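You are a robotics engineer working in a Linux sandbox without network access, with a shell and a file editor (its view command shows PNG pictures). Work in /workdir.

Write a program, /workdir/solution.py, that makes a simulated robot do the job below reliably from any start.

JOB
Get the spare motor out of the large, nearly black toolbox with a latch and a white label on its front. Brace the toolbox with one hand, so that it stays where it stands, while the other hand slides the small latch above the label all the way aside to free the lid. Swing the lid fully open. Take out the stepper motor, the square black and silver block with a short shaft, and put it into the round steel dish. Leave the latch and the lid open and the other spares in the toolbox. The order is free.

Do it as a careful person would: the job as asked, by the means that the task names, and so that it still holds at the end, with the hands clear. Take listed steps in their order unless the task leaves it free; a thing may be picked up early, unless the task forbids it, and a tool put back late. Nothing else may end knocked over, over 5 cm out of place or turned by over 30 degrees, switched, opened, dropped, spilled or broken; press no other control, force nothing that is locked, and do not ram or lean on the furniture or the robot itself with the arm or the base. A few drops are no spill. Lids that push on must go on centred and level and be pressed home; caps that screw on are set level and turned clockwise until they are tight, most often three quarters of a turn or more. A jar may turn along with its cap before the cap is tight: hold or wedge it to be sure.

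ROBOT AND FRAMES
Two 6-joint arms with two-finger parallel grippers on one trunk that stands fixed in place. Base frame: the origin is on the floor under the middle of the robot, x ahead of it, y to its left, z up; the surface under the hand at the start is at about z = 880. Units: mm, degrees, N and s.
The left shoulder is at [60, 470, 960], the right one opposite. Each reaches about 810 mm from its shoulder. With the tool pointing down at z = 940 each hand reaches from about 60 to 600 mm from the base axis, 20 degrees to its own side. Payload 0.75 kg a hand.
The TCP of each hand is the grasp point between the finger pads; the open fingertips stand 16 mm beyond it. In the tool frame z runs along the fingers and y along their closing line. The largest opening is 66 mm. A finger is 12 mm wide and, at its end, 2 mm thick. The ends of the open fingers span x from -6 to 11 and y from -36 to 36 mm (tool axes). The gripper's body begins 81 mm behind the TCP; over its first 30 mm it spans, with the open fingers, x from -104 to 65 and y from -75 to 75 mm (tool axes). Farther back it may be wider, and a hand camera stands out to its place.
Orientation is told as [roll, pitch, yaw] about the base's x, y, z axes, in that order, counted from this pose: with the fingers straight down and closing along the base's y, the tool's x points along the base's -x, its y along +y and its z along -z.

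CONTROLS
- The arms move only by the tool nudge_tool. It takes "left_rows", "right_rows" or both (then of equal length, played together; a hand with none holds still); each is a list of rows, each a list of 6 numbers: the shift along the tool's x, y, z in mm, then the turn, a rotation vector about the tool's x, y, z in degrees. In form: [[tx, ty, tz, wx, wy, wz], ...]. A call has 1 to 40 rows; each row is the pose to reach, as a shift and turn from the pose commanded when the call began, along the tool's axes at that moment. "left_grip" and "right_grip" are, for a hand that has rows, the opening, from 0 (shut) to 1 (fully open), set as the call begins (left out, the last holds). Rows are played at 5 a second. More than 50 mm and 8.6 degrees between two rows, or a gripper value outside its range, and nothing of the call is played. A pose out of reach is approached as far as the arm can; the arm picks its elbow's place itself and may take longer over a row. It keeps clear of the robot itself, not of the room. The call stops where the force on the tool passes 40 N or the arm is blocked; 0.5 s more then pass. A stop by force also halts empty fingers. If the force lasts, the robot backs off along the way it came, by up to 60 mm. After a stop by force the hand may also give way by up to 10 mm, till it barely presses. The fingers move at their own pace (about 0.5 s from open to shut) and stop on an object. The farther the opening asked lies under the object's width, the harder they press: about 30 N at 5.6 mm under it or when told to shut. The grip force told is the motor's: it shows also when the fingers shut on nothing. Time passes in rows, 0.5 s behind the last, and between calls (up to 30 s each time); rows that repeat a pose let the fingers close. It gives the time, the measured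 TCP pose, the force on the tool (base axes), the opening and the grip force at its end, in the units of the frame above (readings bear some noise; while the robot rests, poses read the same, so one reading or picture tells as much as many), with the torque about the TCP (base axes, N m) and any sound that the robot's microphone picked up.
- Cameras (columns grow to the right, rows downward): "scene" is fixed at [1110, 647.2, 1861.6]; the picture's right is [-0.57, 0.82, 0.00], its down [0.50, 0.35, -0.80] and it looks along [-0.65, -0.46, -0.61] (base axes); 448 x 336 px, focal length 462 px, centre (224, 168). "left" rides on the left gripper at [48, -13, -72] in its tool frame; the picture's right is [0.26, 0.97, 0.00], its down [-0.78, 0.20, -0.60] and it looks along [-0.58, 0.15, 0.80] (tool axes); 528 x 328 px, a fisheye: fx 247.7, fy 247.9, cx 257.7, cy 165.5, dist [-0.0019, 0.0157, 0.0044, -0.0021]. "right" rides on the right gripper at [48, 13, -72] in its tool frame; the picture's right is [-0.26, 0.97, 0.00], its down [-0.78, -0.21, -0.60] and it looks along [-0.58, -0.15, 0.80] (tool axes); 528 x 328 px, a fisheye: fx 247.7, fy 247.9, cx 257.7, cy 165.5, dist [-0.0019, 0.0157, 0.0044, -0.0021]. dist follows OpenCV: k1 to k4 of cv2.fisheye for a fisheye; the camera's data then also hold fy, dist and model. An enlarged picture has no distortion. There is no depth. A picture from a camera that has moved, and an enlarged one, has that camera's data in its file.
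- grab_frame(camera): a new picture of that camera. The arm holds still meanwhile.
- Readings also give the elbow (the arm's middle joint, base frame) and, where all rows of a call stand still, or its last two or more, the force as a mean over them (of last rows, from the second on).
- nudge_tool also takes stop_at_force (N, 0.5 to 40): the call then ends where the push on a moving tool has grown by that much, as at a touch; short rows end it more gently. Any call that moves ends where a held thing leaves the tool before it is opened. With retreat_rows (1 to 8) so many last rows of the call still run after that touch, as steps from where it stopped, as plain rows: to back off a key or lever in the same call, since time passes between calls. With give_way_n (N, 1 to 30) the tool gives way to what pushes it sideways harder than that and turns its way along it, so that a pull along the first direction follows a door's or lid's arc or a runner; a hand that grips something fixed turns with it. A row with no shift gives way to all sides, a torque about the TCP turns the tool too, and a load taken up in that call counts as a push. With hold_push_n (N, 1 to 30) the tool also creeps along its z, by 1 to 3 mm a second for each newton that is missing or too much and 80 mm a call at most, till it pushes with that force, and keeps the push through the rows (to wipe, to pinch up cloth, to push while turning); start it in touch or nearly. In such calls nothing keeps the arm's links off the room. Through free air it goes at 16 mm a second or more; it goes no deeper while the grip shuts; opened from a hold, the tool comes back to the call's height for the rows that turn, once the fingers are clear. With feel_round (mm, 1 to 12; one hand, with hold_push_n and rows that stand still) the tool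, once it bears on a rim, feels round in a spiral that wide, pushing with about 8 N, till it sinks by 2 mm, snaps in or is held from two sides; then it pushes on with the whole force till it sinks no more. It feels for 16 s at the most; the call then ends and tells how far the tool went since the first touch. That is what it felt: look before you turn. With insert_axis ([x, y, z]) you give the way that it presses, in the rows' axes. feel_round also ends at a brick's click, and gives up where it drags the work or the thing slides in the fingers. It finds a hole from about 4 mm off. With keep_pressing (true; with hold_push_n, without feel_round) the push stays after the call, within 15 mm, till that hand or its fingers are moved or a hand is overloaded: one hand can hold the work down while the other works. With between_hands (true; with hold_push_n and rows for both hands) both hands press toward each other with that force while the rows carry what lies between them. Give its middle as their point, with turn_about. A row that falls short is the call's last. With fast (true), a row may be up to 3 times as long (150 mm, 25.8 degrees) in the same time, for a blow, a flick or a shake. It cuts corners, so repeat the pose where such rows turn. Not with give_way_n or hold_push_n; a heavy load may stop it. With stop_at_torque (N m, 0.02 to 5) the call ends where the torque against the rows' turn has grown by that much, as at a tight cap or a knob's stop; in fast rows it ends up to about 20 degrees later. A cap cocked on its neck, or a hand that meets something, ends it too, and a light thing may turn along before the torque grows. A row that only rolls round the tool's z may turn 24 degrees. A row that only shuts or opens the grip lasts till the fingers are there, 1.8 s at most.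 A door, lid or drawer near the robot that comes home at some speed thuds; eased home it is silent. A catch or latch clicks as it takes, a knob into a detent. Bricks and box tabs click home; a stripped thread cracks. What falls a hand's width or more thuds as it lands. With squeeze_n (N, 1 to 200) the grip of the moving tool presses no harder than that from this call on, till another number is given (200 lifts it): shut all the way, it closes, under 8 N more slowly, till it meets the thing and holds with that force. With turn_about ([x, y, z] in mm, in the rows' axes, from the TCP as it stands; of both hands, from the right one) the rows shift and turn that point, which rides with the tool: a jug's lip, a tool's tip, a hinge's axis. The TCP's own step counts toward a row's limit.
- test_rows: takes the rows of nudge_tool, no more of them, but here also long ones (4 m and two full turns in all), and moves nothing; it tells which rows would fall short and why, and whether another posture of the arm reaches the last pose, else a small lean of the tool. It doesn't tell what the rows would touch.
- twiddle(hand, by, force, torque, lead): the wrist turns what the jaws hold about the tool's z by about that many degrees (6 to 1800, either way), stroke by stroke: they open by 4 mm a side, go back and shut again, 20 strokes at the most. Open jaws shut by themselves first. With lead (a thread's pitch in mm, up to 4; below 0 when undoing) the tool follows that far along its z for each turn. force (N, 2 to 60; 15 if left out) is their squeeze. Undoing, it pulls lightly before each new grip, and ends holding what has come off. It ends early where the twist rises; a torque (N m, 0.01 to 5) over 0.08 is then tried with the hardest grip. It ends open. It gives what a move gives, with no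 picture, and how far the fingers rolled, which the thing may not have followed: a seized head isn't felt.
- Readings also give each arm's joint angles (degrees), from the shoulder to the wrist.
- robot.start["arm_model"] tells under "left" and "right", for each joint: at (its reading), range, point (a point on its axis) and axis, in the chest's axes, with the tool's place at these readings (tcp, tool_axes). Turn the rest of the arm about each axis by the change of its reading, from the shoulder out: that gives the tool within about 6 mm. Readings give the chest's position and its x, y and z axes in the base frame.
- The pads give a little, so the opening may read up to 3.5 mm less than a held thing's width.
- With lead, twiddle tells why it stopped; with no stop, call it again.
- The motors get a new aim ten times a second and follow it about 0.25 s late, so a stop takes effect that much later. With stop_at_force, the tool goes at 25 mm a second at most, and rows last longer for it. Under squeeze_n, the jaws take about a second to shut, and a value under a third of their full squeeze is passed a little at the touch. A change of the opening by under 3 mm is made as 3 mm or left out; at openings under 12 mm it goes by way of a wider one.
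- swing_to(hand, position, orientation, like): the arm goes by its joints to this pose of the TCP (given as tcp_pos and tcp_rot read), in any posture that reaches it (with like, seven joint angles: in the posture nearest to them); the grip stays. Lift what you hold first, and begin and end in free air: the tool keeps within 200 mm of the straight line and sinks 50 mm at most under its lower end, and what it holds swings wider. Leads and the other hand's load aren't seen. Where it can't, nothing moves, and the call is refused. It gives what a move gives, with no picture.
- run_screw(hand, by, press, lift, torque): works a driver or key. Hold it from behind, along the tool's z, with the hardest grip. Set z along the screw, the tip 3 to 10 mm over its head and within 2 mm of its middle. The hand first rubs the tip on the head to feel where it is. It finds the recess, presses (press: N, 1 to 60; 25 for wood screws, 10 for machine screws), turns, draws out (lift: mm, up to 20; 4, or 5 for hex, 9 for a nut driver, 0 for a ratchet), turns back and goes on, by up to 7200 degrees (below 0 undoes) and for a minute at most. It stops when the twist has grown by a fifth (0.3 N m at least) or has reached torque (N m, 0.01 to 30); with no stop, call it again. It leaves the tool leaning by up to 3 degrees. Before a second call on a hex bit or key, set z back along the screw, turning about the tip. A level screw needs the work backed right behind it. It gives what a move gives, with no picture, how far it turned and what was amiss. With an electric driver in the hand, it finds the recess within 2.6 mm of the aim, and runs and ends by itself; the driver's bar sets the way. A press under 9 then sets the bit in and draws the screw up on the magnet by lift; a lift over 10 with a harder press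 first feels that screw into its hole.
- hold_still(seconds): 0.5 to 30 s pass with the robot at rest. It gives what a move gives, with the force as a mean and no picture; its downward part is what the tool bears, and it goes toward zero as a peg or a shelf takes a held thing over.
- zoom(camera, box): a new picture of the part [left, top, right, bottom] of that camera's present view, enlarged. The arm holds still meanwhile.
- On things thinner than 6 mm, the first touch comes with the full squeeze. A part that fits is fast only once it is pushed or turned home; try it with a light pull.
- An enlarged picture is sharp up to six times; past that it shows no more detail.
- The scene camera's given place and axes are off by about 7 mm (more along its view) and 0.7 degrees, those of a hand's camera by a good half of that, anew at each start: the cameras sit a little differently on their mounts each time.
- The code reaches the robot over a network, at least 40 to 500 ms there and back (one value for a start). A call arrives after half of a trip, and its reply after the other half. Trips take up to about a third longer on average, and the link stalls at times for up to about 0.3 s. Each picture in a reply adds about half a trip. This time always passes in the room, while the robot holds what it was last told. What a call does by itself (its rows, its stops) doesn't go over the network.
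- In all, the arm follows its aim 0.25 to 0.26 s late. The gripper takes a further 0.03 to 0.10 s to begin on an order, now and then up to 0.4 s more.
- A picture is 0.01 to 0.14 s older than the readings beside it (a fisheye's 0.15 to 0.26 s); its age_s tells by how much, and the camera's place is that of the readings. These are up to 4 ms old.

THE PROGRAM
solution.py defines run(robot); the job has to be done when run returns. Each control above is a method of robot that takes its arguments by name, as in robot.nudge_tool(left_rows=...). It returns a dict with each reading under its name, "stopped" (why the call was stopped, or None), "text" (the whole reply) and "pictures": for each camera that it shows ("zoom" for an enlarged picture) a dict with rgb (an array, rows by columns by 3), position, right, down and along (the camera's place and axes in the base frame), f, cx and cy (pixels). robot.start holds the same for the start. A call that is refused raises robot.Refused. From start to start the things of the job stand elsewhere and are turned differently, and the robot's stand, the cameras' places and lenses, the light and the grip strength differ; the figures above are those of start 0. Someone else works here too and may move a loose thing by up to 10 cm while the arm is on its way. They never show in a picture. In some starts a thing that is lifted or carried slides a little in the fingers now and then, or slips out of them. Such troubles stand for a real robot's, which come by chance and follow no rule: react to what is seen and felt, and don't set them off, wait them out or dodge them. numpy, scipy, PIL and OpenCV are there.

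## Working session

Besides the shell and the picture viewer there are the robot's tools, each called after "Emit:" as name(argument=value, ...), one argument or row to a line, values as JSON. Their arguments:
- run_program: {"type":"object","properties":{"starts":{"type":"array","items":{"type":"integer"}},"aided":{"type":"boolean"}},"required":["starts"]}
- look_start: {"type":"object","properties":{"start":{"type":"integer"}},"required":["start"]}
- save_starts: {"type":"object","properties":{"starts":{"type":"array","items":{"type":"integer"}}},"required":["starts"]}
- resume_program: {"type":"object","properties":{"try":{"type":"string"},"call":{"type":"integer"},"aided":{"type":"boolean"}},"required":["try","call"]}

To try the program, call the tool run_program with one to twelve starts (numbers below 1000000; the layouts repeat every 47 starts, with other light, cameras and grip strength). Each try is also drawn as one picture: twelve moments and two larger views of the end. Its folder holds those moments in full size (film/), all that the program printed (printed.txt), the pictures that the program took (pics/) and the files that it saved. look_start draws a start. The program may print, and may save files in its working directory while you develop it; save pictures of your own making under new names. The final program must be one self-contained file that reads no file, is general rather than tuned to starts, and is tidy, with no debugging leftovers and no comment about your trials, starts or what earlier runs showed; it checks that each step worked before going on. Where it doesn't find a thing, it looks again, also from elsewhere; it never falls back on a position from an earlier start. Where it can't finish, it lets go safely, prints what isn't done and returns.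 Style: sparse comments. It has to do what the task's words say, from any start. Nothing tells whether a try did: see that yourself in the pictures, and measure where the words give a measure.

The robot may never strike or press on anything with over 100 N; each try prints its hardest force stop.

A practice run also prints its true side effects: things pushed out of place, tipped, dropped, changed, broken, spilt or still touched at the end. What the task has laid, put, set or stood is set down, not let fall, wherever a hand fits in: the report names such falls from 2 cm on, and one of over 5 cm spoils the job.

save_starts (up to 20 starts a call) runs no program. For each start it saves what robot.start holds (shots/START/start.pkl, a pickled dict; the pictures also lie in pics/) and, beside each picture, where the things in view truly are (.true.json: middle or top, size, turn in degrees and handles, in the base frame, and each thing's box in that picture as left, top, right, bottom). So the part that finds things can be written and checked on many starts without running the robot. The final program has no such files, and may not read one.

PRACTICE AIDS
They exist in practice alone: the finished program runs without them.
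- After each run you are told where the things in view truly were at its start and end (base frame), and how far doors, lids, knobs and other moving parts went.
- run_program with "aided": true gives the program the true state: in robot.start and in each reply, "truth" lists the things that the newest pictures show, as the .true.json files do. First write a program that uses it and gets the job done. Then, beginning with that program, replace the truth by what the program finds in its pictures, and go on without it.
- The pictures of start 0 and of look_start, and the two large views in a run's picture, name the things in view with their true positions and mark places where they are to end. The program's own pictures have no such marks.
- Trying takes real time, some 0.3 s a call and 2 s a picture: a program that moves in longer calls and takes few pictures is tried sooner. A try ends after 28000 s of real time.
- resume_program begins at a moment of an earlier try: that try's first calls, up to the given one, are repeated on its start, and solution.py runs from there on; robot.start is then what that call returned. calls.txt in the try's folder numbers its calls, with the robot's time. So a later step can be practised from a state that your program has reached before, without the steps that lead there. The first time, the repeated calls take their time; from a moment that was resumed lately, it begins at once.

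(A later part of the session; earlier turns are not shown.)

```bash
cd /workdir && cat src/g_job.py
```

```text
# ---------------------------------------------------------------- the bench

BOX_LOOKOUTS = ((250, 270, 45), (200, 340, 30), (250, 230, 62), (330, 330, 50))  # camera x, y to its own side, azimuth
DISH_LOOKOUTS = ((220, 340, 0), (200, 230, 30), (330, 330, 50))


def tight(room, least, ample):
    return math.inf if room < least else 4 * max(0.0, (ample - room) / (ample - least)) ** 2


def least_costly(options, extra):
    """Of (cost, plan) pairs, the one whose cost and further cost, dearer to reckon, sum least."""
    best = (math.inf, None)
    for cost, plan in sorted(options, key=lambda option: option[0]):
        if cost >= best[0]:
            break
        best = min(best, (cost + extra(plan), plan), key=lambda option: option[0])
    return best


class Bench:
    """Both hands, and what is known of the things before them."""

    def __init__(self, robot):
        self.robot = robot
        self.hands = self.right, self.left = Hand(robot, "right"), Hand(robot, "left")
        self.right.partner, self.left.partner = self.left, self.right
        self.box = self.dish = self.table_edge = self.spots = None
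        self.lid, self.label, self.setbacks, self.views = 0.0, 0.0, 0, []
        self.chance = np.random.default_rng(0)
        self.retreat = None

    def box_blocks(self, hollow=False):
        if self.box is None:
            return []
        return [*(block(self.box, *part) for part in (*(WALLS if hollow else [BODY]), FITTINGS)), block(self.box @ lid_pose(self.lid), *LID)]

    def dish_blocks(self, hollow=False):
        if self.dish is None:
            return []
        r = DISH_RADIUS
        if hollow:
            return [block(self.dish @ pose(turn(a * Z)), (r - 8, -20, 0), (r, 20, DISH_HEIGHT)) for a in range(0, 360, 30)]
        return [block(self.dish @ pose(turn(a * Z)), (-r, -r / 2, 0), (r, r / 2, DISH_HEIGHT)) for a in (0, 45, 90, 135)]

    def around(self):
        return BACKDROP + self.dish_blocks()

    def obstacles(self, hand):
        return self.box_blocks() + self.around() + hand.partner.blocks()

    def shaken(self, options):
        """After setbacks the costs are shaken, so that another way gets its turn."""
        return [(cost + 0.7 * np.clip(self.setbacks - 1, 0, 4) * self.chance.random(), plan) for cost, plan in options]

    def cheapest(self, options, extra, what):
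        plan = least_costly(self.shaken(options), extra)[1]
        if plan is None:
            raise NoWay(f"found no way {what}")
        return plan

    def go(self, hand, target, opening=OPEN, pace=40.0):
        if not len(hand.cargo):
            hand.opening = opening
        goal = hand.posture(target)
        if goal is None:
            raise NoWay(f"the {hand.name} hand cannot reach")
        hand.travel(goal, self.obstacles(hand), pace)

    def withdraw(self):
        """Take a hand that is close to things out again, by the way noted for it."""
        if self.retreat:
            hand, poses = self.retreat
            self.retreat = None
            hand.move(*poses, pace=8, load=0)

    def park(self, hand):
        if not len(hand.cargo):
            hand.opening = OPEN
        if np.abs(hand.q - PARKED).max() > 5:
            hand.travel(PARKED, self.obstacles(hand))

    def look(self, hand, points, margin):
        view = hand.look(points, margin)
        hand.partner.hide_from(view)
        return view

    def scene_view(self):
        reply = self.robot.grab_frame(camera="scene")
        view = View(reply["pictures"]["scene"], camera_pose(reply["pictures"]["scene"]))
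        for hand in self.hands:
            hand.hide_from(view)
        if DEBUG: keep(None, view, reply)
        return view

    def anchor(self, hand, view, known, seen):
        """Take the hand's true pose from where it sees a thing whose pose is known."""
        tool = known @ inv(seen) @ hand.tool
        far, angle = gap(tool, hand.reading)
        if DEBUG: print('  anchor', hand.name, (tool - hand.tool)[:3, 3].round(1), rotvec(tool[:3, :3] @ hand.tool[:3, :3].T).round(1), round(far), round(angle))
        if far > 60 or angle > 14:
            raise Lost("a thing is no longer where it was")
        hand.locate(tool)
        view.camera = hand.tool @ hand.camera

    def fix_on_outline(self, hand, least=0.5):
        view = self.look(hand, apply(self.box, box_corners(self.lid)), 0.25)
        quality, seen = find_box(view, self.lid, near(self.box, 60, 10), yaw_of(self.box) + np.arange(-12, 13, 4))
        if DEBUG: print('  outline', round(quality, 2))
        if quality < least:
            raise Lost("the toolbox is not where it was")
        self.anchor(hand, view, self.box, seen)
        return view

    def fix_from_around(self, hand):
        """A side that is seen edge-on mirrors the table, so a poor fit of the outline is tried again from nearby."""
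        start, back = hand.tool, -heading(hand.bearing(self.box[:3, 3]))
        aside = np.cross(Z, back)
        for shift in (50 * back + 20 * Z, 70 * Z + 20 * back, *(80 * k * aside + 30 * (back + Z) for k in (1, -1))):
            with contextlib.suppress(Lost):
                return self.fix_on_outline(hand, 0.6)
            with contextlib.suppress(NoWay):
                self.go(hand, shifted(start, shift))
        return self.fix_on_outline(hand)

    def calibrate(self, hand):
        for change in (0, 22, -22):
            if not hand.calibrated:
                if change:
                    hand.travel(PARKED + (change, 0, 0, 0, 0, 0), self.obstacles(hand))
                hand.calibrate()

    # ---- finding the toolbox and the dish

    def look_out(self, x, y, azimuth):
        for hand in self.hands:
            hand.locate(hand.reading)
            self.go(hand, placed(aimed(azimuth * hand.side, 62), hand.camera[:3, 3], (x, 30 - y * hand.side, 1300)))
        views = [(hand.look_around(), hand) for hand in self.hands]
        self.views += [view for view, _ in views]
        return views

    def sight_box(self, view, hand, lids):
        """The toolbox as one camera has it: the view, and for each lid angle the fit's quality, pose and evidence."""
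        if self.box is None or lids == [0]:
            places, yaws = BENCH[BENCH[:, 0] > 270], range(0, 180, 8)
        else:
            places, yaws = near(self.box, 150), yaw_of(self.box) + np.arange(-40, 41, 8)
        fits = [find_box(view, lid, places, yaws) for lid in lids]
        quality, box = max(fits, key=lambda fit: fit[0])
        if quality > 0.45 and hand:
            view = self.look(hand, apply(box, box_corners(max(lids))), 0.15)
            fits = [max(fit_box(view, box, lid), find_box(view, lid, near(box, 48), yaw_of(box) + np.arange(-8, 9, 8)),
                        key=lambda fit: fit[0]) for lid in lids]
        if DEBUG: print('  sight', hand and hand.name, [round(float(v[0]), 2) for v in fits], [round(box_evidence(view, v[1], l)) for v, l in zip(fits, lids) if v[0]], box is not None and (box[:3, 3].round().tolist(), round(yaw_of(box))))
        return view, {lid: (quality, box, box_evidence(view, box, lid) if quality else 0) for lid, (quality, box) in zip(lids, fits)}

    def settle_box(self, sightings, lids):
        lid = max(lids, key=lambda lid: sum(max(fits[lid][2], 0) for _, fits in sightings) + {0: 25, LID_OPEN: 45}.get(lid, 0))
        quality, best, _ = max((fits[lid] for _, fits in sightings), key=lambda fit: fit[0])
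        if quality < 0.62:
            return False
        boxes, weights, label = [], [], 0.0
        for view, fits in sightings:
            quality, box, _ = fits[lid]
            if quality > 0.58 and gap(box, best)[0] < 80 and abs(wrap(yaw_of(box) - yaw_of(best), 180)) < 15:
                box = box if box[:3, 0] @ best[:3, 0] > 0 else box @ REVERSED
                label += label_evidence(view, box) - label_evidence(view, box @ REVERSED)
                boxes.append(levelled(view, box))
                weights.append(quality - 0.5)
        box = boxes[0]
        for k in range(1, len(boxes)):
            box = blend(box, boxes[k], weights[k] / sum(weights[:k + 1]))
        if DEBUG: print('  label', round(label, 1), len(boxes), 'lid', lid)
        self.box, self.lid, self.label = box @ REVERSED if lids == [0] and label < 0 else box, lid, abs(label)
        return True

    def find_front(self):
        """Face a long side of the toolbox, to tell by the label whether it is the front."""
        eyes = [((x / 120) ** 2 + ((abs(y) - 260) / 60) ** 2, apply(self.box, (x, y, 270)))
                for x, y in grid((-120, 0, 120), (-260, -200, 200, 260))]
        points = np.r_[corners(*BODY), grid(np.arange(-85, 86, 34), (-63, 67), [44])]
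        view = self.fix_from_around(self.take_viewpoint(apply(self.box, points), eyes)[0])
        label = label_evidence(view, self.box) - label_evidence(view, self.box @ REVERSED)
        if DEBUG: print('  front', round(label, 2))
        if abs(label) < 0.25:
            raise Lost("did not find the toolbox's label")
        self.box = self.box if label > 0 else self.box @ REVERSED

    def sight_dish(self, view, hand):
        quality, dish = find_dish(view, BENCH[distances(BENCH, self.box_blocks()) > 45])
        if quality > 0.3 and hand:
            view = self.look(hand, apply(dish, circle(DISH_RADIUS, DISH_HEIGHT, 8)[:, 0]), 0.5)
            view.hide(apply(self.box, corners(BODY[0], LID[1])))
            quality, dish = find_dish(view, near(dish, 40, 6))
        if DEBUG: print('  dish', hand and hand.name, round(quality, 2), dish is not None and dish[:3, 3].round())
        return quality, dish

    def settle_dish(self, sightings, least):
        quality, dish = max(sightings, key=lambda fit: fit[0])
        if quality > least:
            self.dish = flat_pose(*np.mean([d[:2, 3] for q, d in sightings if q > least - 0.1 and gap(d, dish)[0] < 70], 0), 0)
        return quality > least

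    def settle_edge(self):
        """Where the table begins in front of the robot."""
        xs, ys = np.arange(150, 330, 5), np.arange(-300, 400, 10)
        shares = [view.at(view.woody, grid(xs, ys, [TABLE]), 0).reshape(len(xs), -1).mean(1) for view in self.views]
        self.table_edge = np.median([xs[np.argmax(share >= 0.5 * share.max())] for share in shares])

    def survey(self, lids):
        """Find the toolbox, with its lid at one of these angles, and the dish. Any but the first angle is checked from all lookouts."""
        self.views, self.spots, sightings = [], None, []
        for k, lookout in enumerate(np.roll(BOX_LOOKOUTS, -(self.setbacks // 3), 0)):
            views = self.look_out(*lookout)
            sightings += [self.sight_box(view, hand, lids) for view, hand in views]
            found = self.settle_box(sightings, lids)
            if k == 0 and not (found and self.lid == lids[0]):
                sightings.append(self.sight_box(self.scene_view(), None, lids))
                found = self.settle_box(sightings, lids)
            if found and self.lid == lids[0]:
                break
        if not found:
            raise Failed("did not find the toolbox")
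        dishes = [self.sight_dish(view, hand) for view, hand in views]
        for lookout in DISH_LOOKOUTS:
            if self.settle_dish(dishes, 0.68):
                break
            dishes += [self.sight_dish(view, hand) for view, hand in self.look_out(*lookout)]
        else:
            if not self.settle_dish(dishes + [self.sight_dish(self.scene_view(), None)], 0.5):
                raise Failed("did not find the dish")
        self.settle_edge()
        if lids == [0] and self.label < 0.45 + 0.3 * self.setbacks:
            self.find_front()

    def take_viewpoint(self, points, eyes):
        """Bring a hand to where these points show, and give it and its pose; eyes are (cost, place of the camera)."""
        options = []
        for hand, (cost, eye) in itertools.product(self.hands, eyes):
            for aside, dip, roll in itertools.product((-40, 0, 40), (30, 45, 60, 75, 90), range(-135, 136, 45)):
                T = placed(aimed(hand.bearing(eye) + aside, dip, roll), hand.camera[:3, 3], eye)
                effort = hand.effort([T])
                if effort < math.inf:
                    options.append((cost + effort + tight(hand.sees(T, points), 2, 30) + (roll / 150) ** 2 + (aside / 80) ** 2, (hand, T)))
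        things = self.box_blocks() + self.around()
        hand, T = self.cheapest(options, lambda plan: tight(plan[0].room([plan[1]], things), 35, 70), "to get a view")
        self.park(hand.partner)
        self.go(hand, T)
        return hand, T


# ---------------------------------------------------------------- latch and lid

LATCH_LINE, LATCH_TIP = np.array([0, -72.8, 85.0]), np.array([-1.3, OPEN / 2, TIP_Z])
BRACE_FORCE, LEAST_COUNTER = 28.0, 3.0
BRACE_STANCES = {(58, 0): 0.6, (66, 0): 0.0, (74, 0): 0.0,  # dip and roll: cost
                 **{(dip, roll): cost for dip, cost in ((12, 3.0), (20, 1.8), (28, 0.8), (32, 0.6), (36, 0.4), (45, 0.2)) for roll in (-90, 90)}}
HIGH_READING, OVERLOAD = 29.0, 37.0


def lowest_tip(R):
    """The opening and the point of the tool to press with: both tips together, or the back of the lower one.
    The fingers' narrow sides are slippery."""
    if abs(R[2, 1]) < 0.1:
        return 0.0, TIP
    return OPEN, TIP - np.sign(R[2, 1]) * (OPEN / 2 + 1) * Y


class Brace:
    """A hand that presses on the lid and meets a push along a direction."""

    def __init__(self, hand, tip, direction):
        self.hand, self.tip, self.direction = hand, tip, direction
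        self.rest, self.origin, self.press, self.counter = hand.q, None, BRACE_FORCE, LEAST_COUNTER

    def lean(self, part=1.0):
        """Only the soft joints push back; shoulder and elbow are stiff enough."""
        give = self.hand.give(self.rest, self.tip)
        self.hand.hold(self.rest, -part * (self.press * give @ Z + self.counter * give @ self.direction * (1, 0, 0, 1, 0, 1)))

    def trim(self):
        """Take the push along the arm out of the command."""
        out = heading(self.hand.side * self.rest[0])
        self.rest = self.rest + 0.8 * self.hand.give(self.rest, -HAND * Z) @ out * (self.hand.force @ out)

    def bear_down(self):
        """Press harder in steps, and less hard after a force stop."""
        self.counter = LEAST_COUNTER
        while True:
            try:
                self.lean(0.3)
                self.rest = self.hand.q
                for part in (0.5, 0.8, 1):
                    self.lean(part)
                    if DEBUG: print('    lean', self.hand.force)
                    self.trim()
                break
            except Stopped:
                self.press -= 2
                if self.press < 12:
                    raise
        self.origin = apply(self.hand.reading, self.tip)
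        if DEBUG: print('   bear', round(self.press), round(self.hand.q[2]), self.hand.force, true_box())

    def drift(self):
        return apply(self.hand.reading, self.tip) - self.origin

    def holds(self):
        drift = self.drift()
        return drift[2] > -4 and np.linalg.norm(drift) < 14

    def meet(self, push):
        counter = np.clip(0.4 * push + 0.7 * max(0.0, self.drift() @ self.direction - 0.7) * (push > 0), LEAST_COUNTER, 12)
        if abs(counter - self.counter) > 2:
            self.counter = counter
            self.lean()


class Opener(Bench):
    def __init__(self, robot):
        super().__init__(robot)
        self.unlatched, self.lid_tries = False, 0

    def at(self, R, tool_point, box_point):
        return self.box @ placed(R, tool_point, box_point)

    def facing(self, R, box_point, distance, aside=0.0):
        """A pose that has this point of the toolbox in the camera's free field."""
        return self.at(R, np.array([48 - 0.24 * distance, aside, distance - 72]), box_point)

    def fix_on_label(self, hand, margin=0.35):
        view = hand.look(apply(self.box, np.r_[LABEL, corners((-14, -74, 73), (40, -63, 96))]), margin)
        seen = find_label(view, self.box)
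        if seen is None:
            raise Lost("the label is not where it was")
        self.anchor(hand, view, self.box, seen)
        return view

    # ---- latch

    def on_latch(self, R, x, out=0.0):
        return self.at(R, LATCH_TIP, LATCH_LINE + (x, -out, 0))

    def latch_poses(self, R):
        slant = max(0.0, R[1, 1])
        return [self.facing(R, (5, -63, 48), 215), self.facing(R, (12 - 9 * slant, -66, 60), 145 + 32 * slant),
                self.on_latch(R, -24, 6), self.on_latch(R, 27)]

    def brace_poses(self, stance, spot):
        R = aimed(*stance)
        on_lid = [self.at(R, lowest_tip(R)[1], spot + off) for off in (30 * Z - 30 * R[:, 2], 0, -12 * Z)]
        lookout = aimed(stance[0], np.clip(stance[1], 28, 42), stance[2] or -90)
        return [self.facing(lookout, (spot[0] / 3, 0, 70), 280, -140 * np.sign(lookout[2, 1])), *on_lid]

    def brace_options(self, hand):
        options = []
        for x, y in itertools.product((-99, -87, -80, -72, -50, -25, 0, 25, 50, 72, 87, 99), (-42, -32, -22, 0, 25, 46)):
            spot = np.array([x, y, LID[1][2]])
            straight = hand.bearing(apply(self.box, spot)) - yaw_of(self.box)
            overhang = max(0.0, 290 - apply(self.box, spot)[0])
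            for aside, (dip, roll) in itertools.product((-32, -16, 0, 16, 32), BRACE_STANCES):
                stance = (straight + aside, dip, roll)
                cost = (x / 74) ** 6 + ((y + 60) / (24 if x < 0 else 30)) ** 2 + (aside / 45) ** 2 + (overhang / 15) ** 2
                cost += BRACE_STANCES[dip, roll]
                options.append((cost + hand.effort(self.brace_poses(stance, spot)), (stance, spot)))
        return [option for option in options if option[0] < math.inf]

    def plan_brace(self, hand, R, options):
        helper = hand.partner
        busy = self.around() + [b for T in self.latch_poses(R) for b in hand.blocks(hand.posture(T))]

        def crowding(plan):
            poses, opening = self.brace_poses(*plan), lowest_tip(aimed(*plan[0]))[0]
            cost = 0.0
            for T, things, behind, least, ample in ((poses[2], busy, None, 18, 45), (poses[2], self.box_blocks(), 60, 5, 18)):
                cost += tight(helper.room([T], things, opening, behind), least, ample) if cost < math.inf else 0
            return cost + (tight(helper.room(poses[:2], busy, OPEN), 18, 35) if cost < math.inf else 0)

        return least_costly(options, crowding)

    def plan_latch(self):
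        braces = {hand: self.shaken(self.brace_options(hand)) for hand in self.hands}
        floor = {hand: min((cost for cost, _ in braces[hand]), default=math.inf) for hand in self.hands}
        options, chosen = [], {}
        for hand, azimuth, dip in itertools.product(self.hands, range(43, 87, 7), (12, 18, 25, 31, 37, 44)):
            cost = hand.effort(self.latch_poses(aimed(azimuth, dip))) + ((azimuth - 78) / 20) ** 2 + ((dip - 37) / 14) ** 2
            options.append((cost + floor[hand.partner], (hand, azimuth, dip)))

        def further(plan):
            hand, R = plan[0], aimed(*plan[1:])
            cost = tight(hand.room(self.latch_poses(R), self.around(), OPEN), 6, 35)
            if cost == math.inf or len(chosen) >= 8 and any(chosen.values()):
                return math.inf
            more, chosen[plan] = self.plan_brace(hand, R, braces[hand.partner])
            return cost + more - floor[hand.partner]

        plan = self.cheapest(options, further, "to the latch with the toolbox braced")
        return plan[0], aimed(*plan[1:]), *chosen[plan]

    def push_latch(self, hand, R, brace, offset, deeper):
        """Push the thumb ridge in short steps, harder as needed, until the latch is at its end; the bracing hand pushes back."""
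        along, start, tip = self.box[:3, 0], offset - RIDGE_HALF, LATCH_TIP
        hand.move(self.on_latch(R, start - 23, 16))
        hand.settle(self.on_latch(R, start - 21, 6), 2.0, 6)
        for back in (17, 13, 9):
            hand.move(self.on_latch(R, start - back, 5.5), pace=5)
        idle = hand.felt(tip, along)
        hand.move(self.on_latch(R, start - 6, 1 - deeper), pace=2, load=0)
        softness = 1000 * np.radians(hand.give(hand.q, tip) @ along) @ hand.levers(hand.q, tip) @ along
        step = np.clip(1.8 * softness, 1.1, 2.2)
        place, push, sliding, stuck = apply(inv(self.box) @ hand.tool, tip), 0.0, [], 0
        if DEBUG: print('  latch start', place.round(1), round(idle, 1), round(softness, 2))

        def push_to(x, out, force):
            target, load = self.on_latch(R, x, out), hand.give(hand.q, tip) @ along * force
            if np.linalg.norm(hand.force) > HIGH_READING or not hand.lead[1:3].any():
                hand.swivel(tip, target, load)
            else:
                hand.move(target, pace=20, load=load)

        for _ in range(70):
            push_to(place[0] + step, -deeper, push + 0.3)
            before, place = place, apply(inv(self.box) @ hand.tool, tip)
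            push = max(0.1, hand.felt(tip, along) - idle)
            if not brace.holds() or place[0] < start - 18:
                break
            brace.meet(push)
            if DEBUG: print('   latch %.1f %.1f %.1f F%.1f r%.0f%s' % (*place, push, np.linalg.norm(hand.force), '' if hand.lead[1:3].any() else 'S'), 'brace %.1f %.1f %.1f' % tuple(brace.drift() @ self.box[:3, :3]), 'c%.1f p%.0f r%.0f' % (brace.counter, brace.press, np.linalg.norm(brace.hand.force)), true_box())
            stuck = stuck + 1 if place[0] - before[0] < 0.4 * step else 0
            beyond = place[0] - brace.drift() @ along - (LATCH_TRAVEL - RIDGE_HALF)
            if not stuck and beyond > offset + 6 - LATCH_TRAVEL:
                sliding.append(push)
            rise = push - np.median(sliding or [math.inf])
            home = stuck and beyond > -9 and rise > (5 if beyond < -2.5 else 2.5 if stuck == 1 else 1.2)
            home = home or push > 11 and beyond > -1 and rise > 1.4
            if home or beyond > 6 or push > 26 or np.linalg.norm(hand.force) > OVERLOAD and not hand.lead[1:3].any():
                break
        for left in (0.6, 0.25):
            push_to(place[0] - 1, 0, push * left)
            brace.meet(push * left * (left > 0.5))

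    def work_latch(self, hand, R, brace):
        """Push and look in turn, until the latch is seen at its end. After a slip the fingertip is set deeper."""
        offset = deeper = 0.0
        for pushes_left in range(6, -1, -1):
            before, offset = offset, latch_offset(self.fix_on_label(hand), self.box)
            if DEBUG: print('  offset', offset, true_box()); stage('latched')
            if offset > LATCH_TRAVEL - 0.6 or min(before, offset) > LATCH_TRAVEL - 2:
                return
            if not pushes_left:
                raise Failed("the latch is not all the way aside")
            try:
                self.push_latch(hand, R, brace, offset, deeper)
                deeper = min(deeper + 1, 2)
            except Stopped:
                brace.press -= 1
                brace.bear_down()
            x = apply(inv(self.box) @ hand.tool, LATCH_TIP)[0]
            hand.move(self.on_latch(R, x - 7, 4), self.on_latch(R, x - 14, 25), pace=6)
            if not brace.holds():
                raise Lost("the bracing hand slipped")
            brace.meet(0.0)
            hand.move(self.latch_poses(R)[1])

    def slide_latch(self):
        hand, R, stance, spot = self.plan_latch()
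        helper = hand.partner
        if DEBUG: stage('latch'); print('latch', hand.name, describe(R), 'brace', np.round(stance), spot)
        far, close = self.latch_poses(R)[:2]
        self.go(helper, self.brace_poses(stance, spot)[0])
        self.go(hand, far)
        self.fix_on_label(hand, 0.6)
        self.fix_from_around(helper)
        alike = [(cost, plan) for cost, plan in self.shaken(self.brace_options(helper)) if plan[0][2] == stance[2]]
        stance, spot = self.plan_brace(hand, R, alike)[1] or (stance, spot)
        if DEBUG: print('  brace', np.round(stance), spot)
        _, above, on_lid, _ = self.brace_poses(stance, spot)
        hand.move(close)
        if latch_offset(self.fix_on_label(hand), self.box) < LATCH_TRAVEL - 0.6:
            opening, tip = lowest_tip(aimed(*stance))
            self.go(helper, above, opening, 25)
            try:
                if not helper.touch_down(on_lid, 20):
                    raise Lost("the bracing hand did not meet the lid")
                brace, helper.pressing = Brace(helper, tip, self.box[:3, 0]), True
                brace.bear_down()
                self.work_latch(hand, R, brace)
            finally:
                helper.pressing = False
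                with contextlib.suppress(Stopped):
                    helper.hold(helper.q)
                helper.move(shifted(helper.tool, 12 * (Z - helper.tool[:3, 2])), above, pace=10)
                hand.move(far)
        self.unlatched = True
        self.park(helper)

    # ---- lid

    def under_lid(self, R, angle, lid_point):
        """A pose with the lower fingertip, by its corner nearest to the toolbox, at a point of the lid."""
        tip = np.array([TIP_X + 5 * np.clip(R[1, 0] / 0.15, -1, 1), -np.sign(R[2, 1]) * OPEN / 2, TIP_Z])
        return self.at(R, tip, apply(lid_pose(angle), lid_point))

    def lid_poses(self, R, x):
        aside, label = -np.sign(R[2, 1]) * OPEN / 2, LABEL.mean(0)
        return [self.facing(R, label, 235, 1.6 * aside), self.facing(R, label, 180, 1.2 * aside), self.under_lid(R, 0, (x, -64, 82)),
                *(self.under_lid(R, angle, (x, -45, z)) for angle, z in ((22, 78), (60, 88), (LID_OPEN + 2, 88)))]

    def lip_lookout(self, hand, R, x):
        """Cost and pose of the place nearest to the lip from which the label still shows."""
        lip, things = self.lid_poses(R, x)[2], self.box_blocks() + self.around()
        shifts = grid(range(-30, 91, 10), range(-90, -29, 10), range(-20, 31, 10)) @ self.box[:3, :3].T
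        margins = hand.sees(lip, apply(self.box, outline(LABEL, (5, 2, 5, 2))[:, 0]) - shifts[:, None])
        options = [(np.linalg.norm(shift) / 30 + tight(margin, 8, 26) / 4, shifted(lip, shift)) for shift, margin in zip(shifts, margins)]
        return least_costly(sorted(options, key=lambda option: option[0])[:25],
                            lambda T: math.inf if hand.effort([T]) == math.inf else tight(hand.room([T], things, OPEN), 14, 22) / 4)

    def plan_lid(self):
        options = []
        for hand, azimuth, dip, roll, x in itertools.product(self.hands, range(34, 147, 8), (8, 14, 20, 26), (-90, 90), (-48, -60, -72)):
            R = aimed(azimuth, dip, roll)
            cost = hand.effort(self.lid_poses(R, x)) + ((azimuth - 90) / 30) ** 2 + ((dip - 18) / 10) ** 2 + ((x + 56) / 20) ** 2
            options.append((cost, (hand, R, x)))

        def further(plan):
            cost = tight(plan[0].room(self.lid_poses(*plan[1:])[:3], self.around(), OPEN), 8, 30)
            return cost + (0.4 * min(self.lip_lookout(*plan)[0], 5) if cost < math.inf else 0)

        return self.cheapest(options, further, "to the lid's lip")

    def open_lid(self):
        """Raise the lid by its lip, then reach under it and push it over to its stop."""
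        hand, R, x = self.plan_lid()
        if DEBUG: stage('lid'); print('lid', hand.name, describe(R), x)
        far, close = self.lid_poses(R, x)[:2]
        self.park(hand.partner)
        self.go(hand, far)
        self.fix_on_label(hand, 0.6)
        hand.move(close)
        self.fix_on_label(hand)
        closest = self.lip_lookout(hand, R, x)[1]
        if closest is not None:
            hand.move(closest, pace=10)
            with contextlib.suppress(Lost):
                self.fix_on_label(hand, 0.2)

        def at(angle, y, z):
            return self.under_lid(R, angle, (x, y, z))

        start, under = max(self.lid - 6, 0), -64 + 2 * min(self.lid_tries, 3)
        self.lid_tries += 1
        try:
            hand.move(at(start, -92, 82))
            if start < 20:
                hand.settle(at(start, -73, 82), pace=8)
                hand.settle(at(start, under, 82), pace=4)
                hand.move(*[at(angle, under, 90) for angle in np.arange(start, 25, 2)], pace=4, load=0)
                hand.move(at(24, -66, 76), pace=6)
                start = 22
            hand.move(at(start, -45, 78), pace=6)
            hand.move(*[at(angle, -45, 88) for angle in np.arange(start + 2, 90, 3)], pace=7)
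            hand.move(*[at(angle, -45, 88) for angle in (90, 92, 94, LID_OPEN, LID_OPEN + 2)], pace=3, load=0)
            if DEBUG: print('   lid end', apply(inv(self.box @ lid_pose(96)) @ hand.tool @ inv(at(96, -45, 88)) @ self.box @ lid_pose(96), (x, -45, 88)).round(1))
            self.lid = LID_OPEN
        finally:
            hand.move(shifted(hand.tool, -20 * self.box[:3, 1]), shifted(hand.tool, -70 * self.box[:3, 1]), pace=10)
```

```bash
cd /workdir && cp final_v1.py solution.py && diff src_bak10/b_arm.py src/b_arm.py; diff src_bak10/g_job.py src/g_job.py; cat src/y6.py; cat lt.py
```

```text
9d8
< READ_FRICTION = np.array([0.55, 0.7, 3.8])  # N m
89,93d87
<     def drag(self, q, direction):
<         """The push that friction adds to the force reading while the tool moves this way."""
<         levers = self.levers(q, np.zeros(3))[:3]
<         return np.linalg.solve(levers, READ_FRICTION * np.sign(np.linalg.solve(levers.T, direction)))
< 
148c142
<         give = self.give(self.q, point) @ direction / WOBBLE
---
>         give = self.give(self.q, point) @ direction / WOBBLE * (self.lead != 0)
217a212,221
> 
>     def swivel(self, point, target, load):
>         """Move a point of the tool a little way by waist and wrist alone.
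>         Shoulder and elbow are left to their friction, which in motion makes up most of the force reading."""
>         light = np.array([1, 0, 0, 1, 1, 0])
>         kept = self.ik(self.aim, self.q) - self.lead * self.friction
>         levers = 1000 * np.radians(self.levers(self.q, point)) * light[:, None]
>         step = levers @ np.linalg.solve(levers.T @ levers + 0.1 * np.eye(3), apply(self.as_read(target), point) - apply(self.reading, point))
>         self.lead = light * np.clip(self.lead + step / 0.06, -1, 1)
>         self.send([np.where(light, self.q + step - self.sag(self.q) + self.lead * self.friction + self.bias + load, kept)])
59,60c59
<         cost, plan = least_costly(self.shaken(options), extra)
<         if DEBUG: print('plan', what, round(cost, 1))
---
>         plan = least_costly(self.shaken(options), extra)[1]
258c257
< LATCH_LINE = np.array([0, -72.8, 85.0])
---
> LATCH_LINE, LATCH_TIP = np.array([0, -72.8, 85.0]), np.array([-1.3, OPEN / 2, TIP_Z])
262,268c261
< OVERLOAD = 37.0
< 
< 
< def latch_tip(R):
<     """The opening and the point of the tool to push the latch with. Fingers that lie along the front are kept close together."""
<     opening = OPEN if R[1, 1] < 0.7 else 22.0
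<     return opening, np.array([-1.3, opening / 2, TIP_Z])
---
> HIGH_READING, OVERLOAD = 29.0, 37.0
283,284c276,277
<         self.hand, self.tip, self.direction, self.rest = hand, tip, direction, hand.q
<         self.press, self.counter = BRACE_FORCE, LEAST_COUNTER
---
>         self.hand, self.tip, self.direction = hand, tip, direction
>         self.rest, self.origin, self.press, self.counter = hand.q, None, BRACE_FORCE, LEAST_COUNTER
290a284,288
>     def trim(self):
>         """Take the push along the arm out of the command."""
>         out = heading(self.hand.side * self.rest[0])
>         self.rest = self.rest + 0.8 * self.hand.give(self.rest, -HAND * Z) @ out * (self.hand.force @ out)
> 
296c294,296
<                 for part in (0.3, 0.6, 1):
---
>                 self.lean(0.3)
>                 self.rest = self.hand.q
>                 for part in (0.5, 0.8, 1):
298c298,299
<                     self.rest = self.hand.q if part == 0.3 else self.rest
---
>                     if DEBUG: print('    lean', self.hand.force)
>                     self.trim()
304,305c305,306
<         if DEBUG: print('   bear', round(self.press), round(self.hand.q[2]), self.hand.force, self.drift().round(1), true_box())
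<         self.rest = self.hand.q
---
>         self.origin = apply(self.hand.reading, self.tip)
>         if DEBUG: print('   bear', round(self.press), round(self.hand.q[2]), self.hand.force, true_box())
308c309
<         return apply(self.hand.fk(self.hand.q), self.tip) - apply(self.hand.fk(self.rest), self.tip)
---
>         return apply(self.hand.reading, self.tip) - self.origin
315d315
<         """An arm that is prone to force stops is moved only for a large change."""
317c317
<         if abs(counter - self.counter) > (6 if self.press < BRACE_FORCE or self.hand.q[2] < 45 else 2):
---
>         if abs(counter - self.counter) > 2:
345c345
<         return self.at(R, latch_tip(R)[1], LATCH_LINE + (x, -out, 0))
---
>         return self.at(R, LATCH_TIP, LATCH_LINE + (x, -out, 0))
349,350c349
<         close = (150, 45) if latch_tip(R)[0] < OPEN else (145 + 32 * slant, 0)
<         return [self.facing(R, (5, -63, 48), 215), self.facing(R, (12 - 9 * slant, -66, 60), *close),
---
>         return [self.facing(R, (5, -63, 48), 215), self.facing(R, (12 - 9 * slant, -66, 60), 145 + 32 * slant),
388,394c387,390
<         options, chosen, along = [], {}, self.box[:3, 0]
<         for hand, azimuth, dip in itertools.product(self.hands, range(36, 87, 7), (12, 18, 25, 31, 37, 44)):
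<             R = aimed(azimuth, dip)
<             cost = hand.effort(self.latch_poses(R)) + ((azimuth - 78) / 20) ** 2 + ((dip - 37) / 14) ** 2
<             if cost < math.inf:
<                 reading = np.linalg.norm(hand.drag(hand.posture(self.on_latch(R, 24)), along) + 10 * along)
<                 options.append((cost + (max(0.0, reading - 27) / 4) ** 2 + floor[hand.partner], (hand, azimuth, dip)))
---
>         options, chosen = [], {}
>         for hand, azimuth, dip in itertools.product(self.hands, range(43, 87, 7), (12, 18, 25, 31, 37, 44)):
>             cost = hand.effort(self.latch_poses(aimed(azimuth, dip))) + ((azimuth - 78) / 20) ** 2 + ((dip - 37) / 14) ** 2
>             options.append((cost + floor[hand.partner], (hand, azimuth, dip)))
398c394
<             cost = tight(hand.room(self.latch_poses(R), self.around(), latch_tip(R)[0]), 6, 35)
---
>             cost = tight(hand.room(self.latch_poses(R), self.around(), OPEN), 6, 35)
409c405
<         along, start, tip = self.box[:3, 0], offset - RIDGE_HALF, latch_tip(R)[1]
---
>         along, start, tip = self.box[:3, 0], offset - RIDGE_HALF, LATCH_TIP
419a416,423
> 
>         def push_to(x, out, force):
>             target, load = self.on_latch(R, x, out), hand.give(hand.q, tip) @ along * force
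>             if np.linalg.norm(hand.force) > HIGH_READING or not hand.lead[1:3].any():
>                 hand.swivel(tip, target, load)
>             else:
>                 hand.move(target, pace=20, load=load)
> 
421c425
<             hand.move(self.on_latch(R, place[0] + step, -deeper), pace=20, load=hand.give(hand.q, tip) @ along * (push + 0.3))
---
>             push_to(place[0] + step, -deeper, push + 0.3)
427c431
<             if DEBUG: print('   latch %.1f %.1f %.1f F%.1f r%.0f' % (*place, push, np.linalg.norm(hand.force)), 'brace %.1f %.1f %.1f' % tuple(brace.drift() @ self.box[:3, :3]), 'c%.1f p%.0f r%.0f' % (brace.counter, brace.press, np.linalg.norm(brace.hand.force)), true_box())
---
>             if DEBUG: print('   latch %.1f %.1f %.1f F%.1f r%.0f%s' % (*place, push, np.linalg.norm(hand.force), '' if hand.lead[1:3].any() else 'S'), 'brace %.1f %.1f %.1f' % tuple(brace.drift() @ self.box[:3, :3]), 'c%.1f p%.0f r%.0f' % (brace.counter, brace.press, np.linalg.norm(brace.hand.force)), true_box())
435c439
<             if home or beyond > 6 or push > 26 or np.linalg.norm(hand.force) > OVERLOAD:
---
>             if home or beyond > 6 or push > 26 or np.linalg.norm(hand.force) > OVERLOAD and not hand.lead[1:3].any():
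438c442
<             hand.move(self.on_latch(R, place[0] - 1), pace=20, load=hand.give(hand.q, tip) @ along * push * left)
---
>             push_to(place[0] - 1, 0, push * left)
457c461
<             x = apply(inv(self.box) @ hand.tool, latch_tip(R)[1])[0]
---
>             x = apply(inv(self.box) @ hand.tool, LATCH_TIP)[0]
470c474
<         self.go(hand, far, latch_tip(R)[0])
---
>         self.go(hand, far)

def step(self):
    if self.unlatched: self.setbacks=99
    else: old(self)
old=Job.step;Job.step=step;SETBACKS=1
import sys,glob,re
full='-v' in sys.argv
for f in sorted(sum([glob.glob('runs/%s*/out.txt'%a) for a in sys.argv[1:] if a!='-v'],[])):
    s=open(f).read();print('#',f[5:-8],re.search(r'^latch .*',s,re.M)[0] if re.search(r'^latch .*',s,re.M) else '')
    o=''
    for l in s.split('== lid')[0].splitlines():
        w=l.split()
        if l.startswith('   latch'):
            if full: o+='%s/%s/%s %s %s %s %s %s; '%(w[1],w[2][1:],w[3],w[4],w[5],w[10],w[12],w[-1])
            last=l;rs.append(int(re.sub(r'\D','',w[5])));n+=1;sw+='S' in w[5];Fs.append(float(w[4][1:]));br.append(int(w[12][1:]))
        elif 'latch start' in l: rs=[];n=sw=0;Fs=[];br=[];o+='\n  ' if full else ''
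        elif l.startswith('  offset'):
            if o or 'rs' in dir() and rs: o+=' {n%d S%d F%.0f r%d b%d}'%(n,sw,max(Fs or [0]),max(rs or [0]),max(br or [0])) if 'rs' in dir() and rs else '';rs=[]
            o+=' ['+' '.join(w[1:])+']'
        elif l.startswith('REPLY'): o+=' STOP-'+w[1]
        elif l.startswith('Setback'): o+=' <'+l[9:45]+'>'
        elif l.startswith('   bear'): o+=' bear(%s)'%' '.join(l.split('T')[0].split()[1:])
        elif l.startswith('    lean') and full: o+=' '+''.join(l.split('lean')[1:]).strip()
    print('  ',o)
```

```bash
cd /workdir && ls runs | grep -E '^05' ; python3 lt.py 053; cat src/x1.py src/x2.py
```

```text
050_start179
050_start508
051_start611
051_start612
051_start613
051_start614
051_start615
051_start616
051_start617
051_start618
051_start619
051_start620
051_start621
051_start622
052_start613
053_start189
053_start485
053_start508
053_start613
# 053_start189 latch right (64, 31, 0) brace [-61.  32. -90.] [-72 -32 105]
    STOP-left bear(28 48 [ 7.1 -5.3 24.9]) [0.5 T -1 0 0 L0.0] {n23 S7 F18 r31 b35} [1.75 T 4 7 5 L1.4] {n16 S6 F20 r31 b40} [20.75 T 5 9 7 L20.1] {n17 S9 F20 r30 b36} [26.25 T 9 11 9 L26.0]
# 053_start485 latch left (78, 31, 0) brace [180.  45.  90.] [ 50 -32 105]
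    bear(28 113 [ 4. 2.5 30. ]) [0.0 T 0 0 0 L0.0] {n26 S25 F7 r32 b31} [27.0 T 3 3 1 L26.0]
# 053_start508 latch right (43, 18, 0) brace [-73.  36. -90.] [  0 -22 105]
    STOP-left bear(28 44 [ 6.2 0.6 25.5]) [0.5 T 0 -4 -1 L0.0] STOP-left bear(27 44 [ 8.7 -1.7 27.6]) {n12 S7 F12 r32 b29} [-0.5 T 1 -2 0 L0.3] STOP-left STOP-left STOP-left bear(22 46 [-0.2 5.4 19.5]) {n14 S4 F12 r37 b28} [-0.25 T 2 -1 0 L0.6] STOP-left bear(21 46 [ 2.1 2.7 13.6]) {n35 S30 F18 r35 b36} [16.0 T 6 0 3 L14.9] {n26 S26 F3 r28 b18} [14.25 T 5 1 3 L14.9] {n16 S16 F0 r23 b19} [15.75 T 4 1 3 L14.9] {n21 S21 F3 r22 b19} [14.25 T 4 1 3 L14.9] <the latch is not all the way aside> <found no way to the latch with the t>
# 053_start613 latch right (78, 37, 0) brace [-69.  36.  90.] [ 50 -32 105]
    bear(28 54 [ 0.8 2.1 28. ]) [-0.25 T 0 0 0 L0.0] {n42 S24 F12 r33 b30} [26.25 T 5 -1 2 L26.0]

DEBUG=True
LOG=[];KEPT=[];JOB=None;STAGE=['start']
np.set_printoptions(suppress=True,precision=2,linewidth=170)
def describe(R):
    z=R[:,2];az=math.degrees(math.atan2(z[1],z[0]));dip=math.degrees(math.asin(np.clip(-z[2],-1,1)))
    return round(az),round(dip),round(rotvec(aimed(az,dip).T@R)[2])
TRUTH={};FIRST={}
def note(reply):
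    for t in reply.get('truth') or []: TRUTH[t['name']]=t;FIRST.setdefault(t['name'],t)
def true_box():
    if 'spares case' not in TRUTH: return ''
    a,b=FIRST['spares case'],TRUTH['spares case'];d=turn(-a['yaw']*Z)@np.subtract(b['centre'],a['centre'])
    return 'T %.0f %.0f %.0f L%s'%(d[0],d[1],wrap(b['yaw']-a['yaw']),TRUTH.get('spares case latch',{}).get('now'))
def log(h,reply):
    note(reply)
    LOG.append((h.name,h.q,h.ik(h.aim,h.q),h.lead.copy(),h.force,reply[h.name+'_ft_torque'],reply['stopped']))
    if reply['stopped'] or 'short' in reply['text'] or reply.get('sound'): print('REPLY',h.name,reply['stopped'],reply.get('sound'),h.width,h.force)
def keep(h,view,reply):
    note(reply)
    KEPT.append(dict(stage=STAGE[0],hand=h.name if h else 'scene',pic=reply['pictures'].get('zoom') or reply['pictures']['scene'],camera=view.camera,hidden=view.hidden.copy(),tool=h.tool if h else None,reading=h.reading if h else None,width=h.width if h else None,truth=reply.get('truth'),box=JOB.box,dish=JOB.dish,lid=JOB.lid,qs=[k.q for k in JOB.hands]))
def stage(s): STAGE[0]=s;print('==',s)
def dump():
    import pickle,zlib
    for k in KEPT:
        k['pic']=dict(k['pic']);k['pic']['rgb']=cv2.imencode('.png',np.asarray(k['pic']['rgb']))[1];k['hidden']=cv2.imencode('.png',k['hidden'])[1]
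    pickle.dump(KEPT,open('kept.pkl','wb'));pickle.dump(LOG,open('log.pkl','wb'))
SETBACKS=9
def prime(robot):
    r=robot.hold_still(seconds=0.5);r['pictures']={n:robot.grab_frame(camera=n)['pictures'][n] for n in('left','right')};robot.start=r
def check(j):
    print('SURVEY box',j.box[:2,3].round(),round(yaw_of(j.box)),'dish',j.dish[:2,3].round(),'lid',j.lid)
def sighted(j,quality,motor):
    print('  motor', round(quality, 2), round(tilt_of(motor)), apply(inv(j.box), apply(motor,MOTOR_MIDDLE)).round(1), round(wrap(yaw_of(motor) - yaw_of(j.box), 360 if lying(motor) else 90)))
def run(robot):
    import io,contextlib,traceback
    global JOB
    buf=io.StringIO()
    with contextlib.redirect_stdout(buf):
        try: JOB=Job(robot);JOB.work()
        except Exception as e: traceback.print_exc(file=buf);print(repr(e))
        finally: dump()
    s=buf.getvalue();open('out.txt','w').write(s);L=s.splitlines();print('|'.join([l[:60] for l in L[:-1] if l.startswith('Setback')]+L[-1:]))
```

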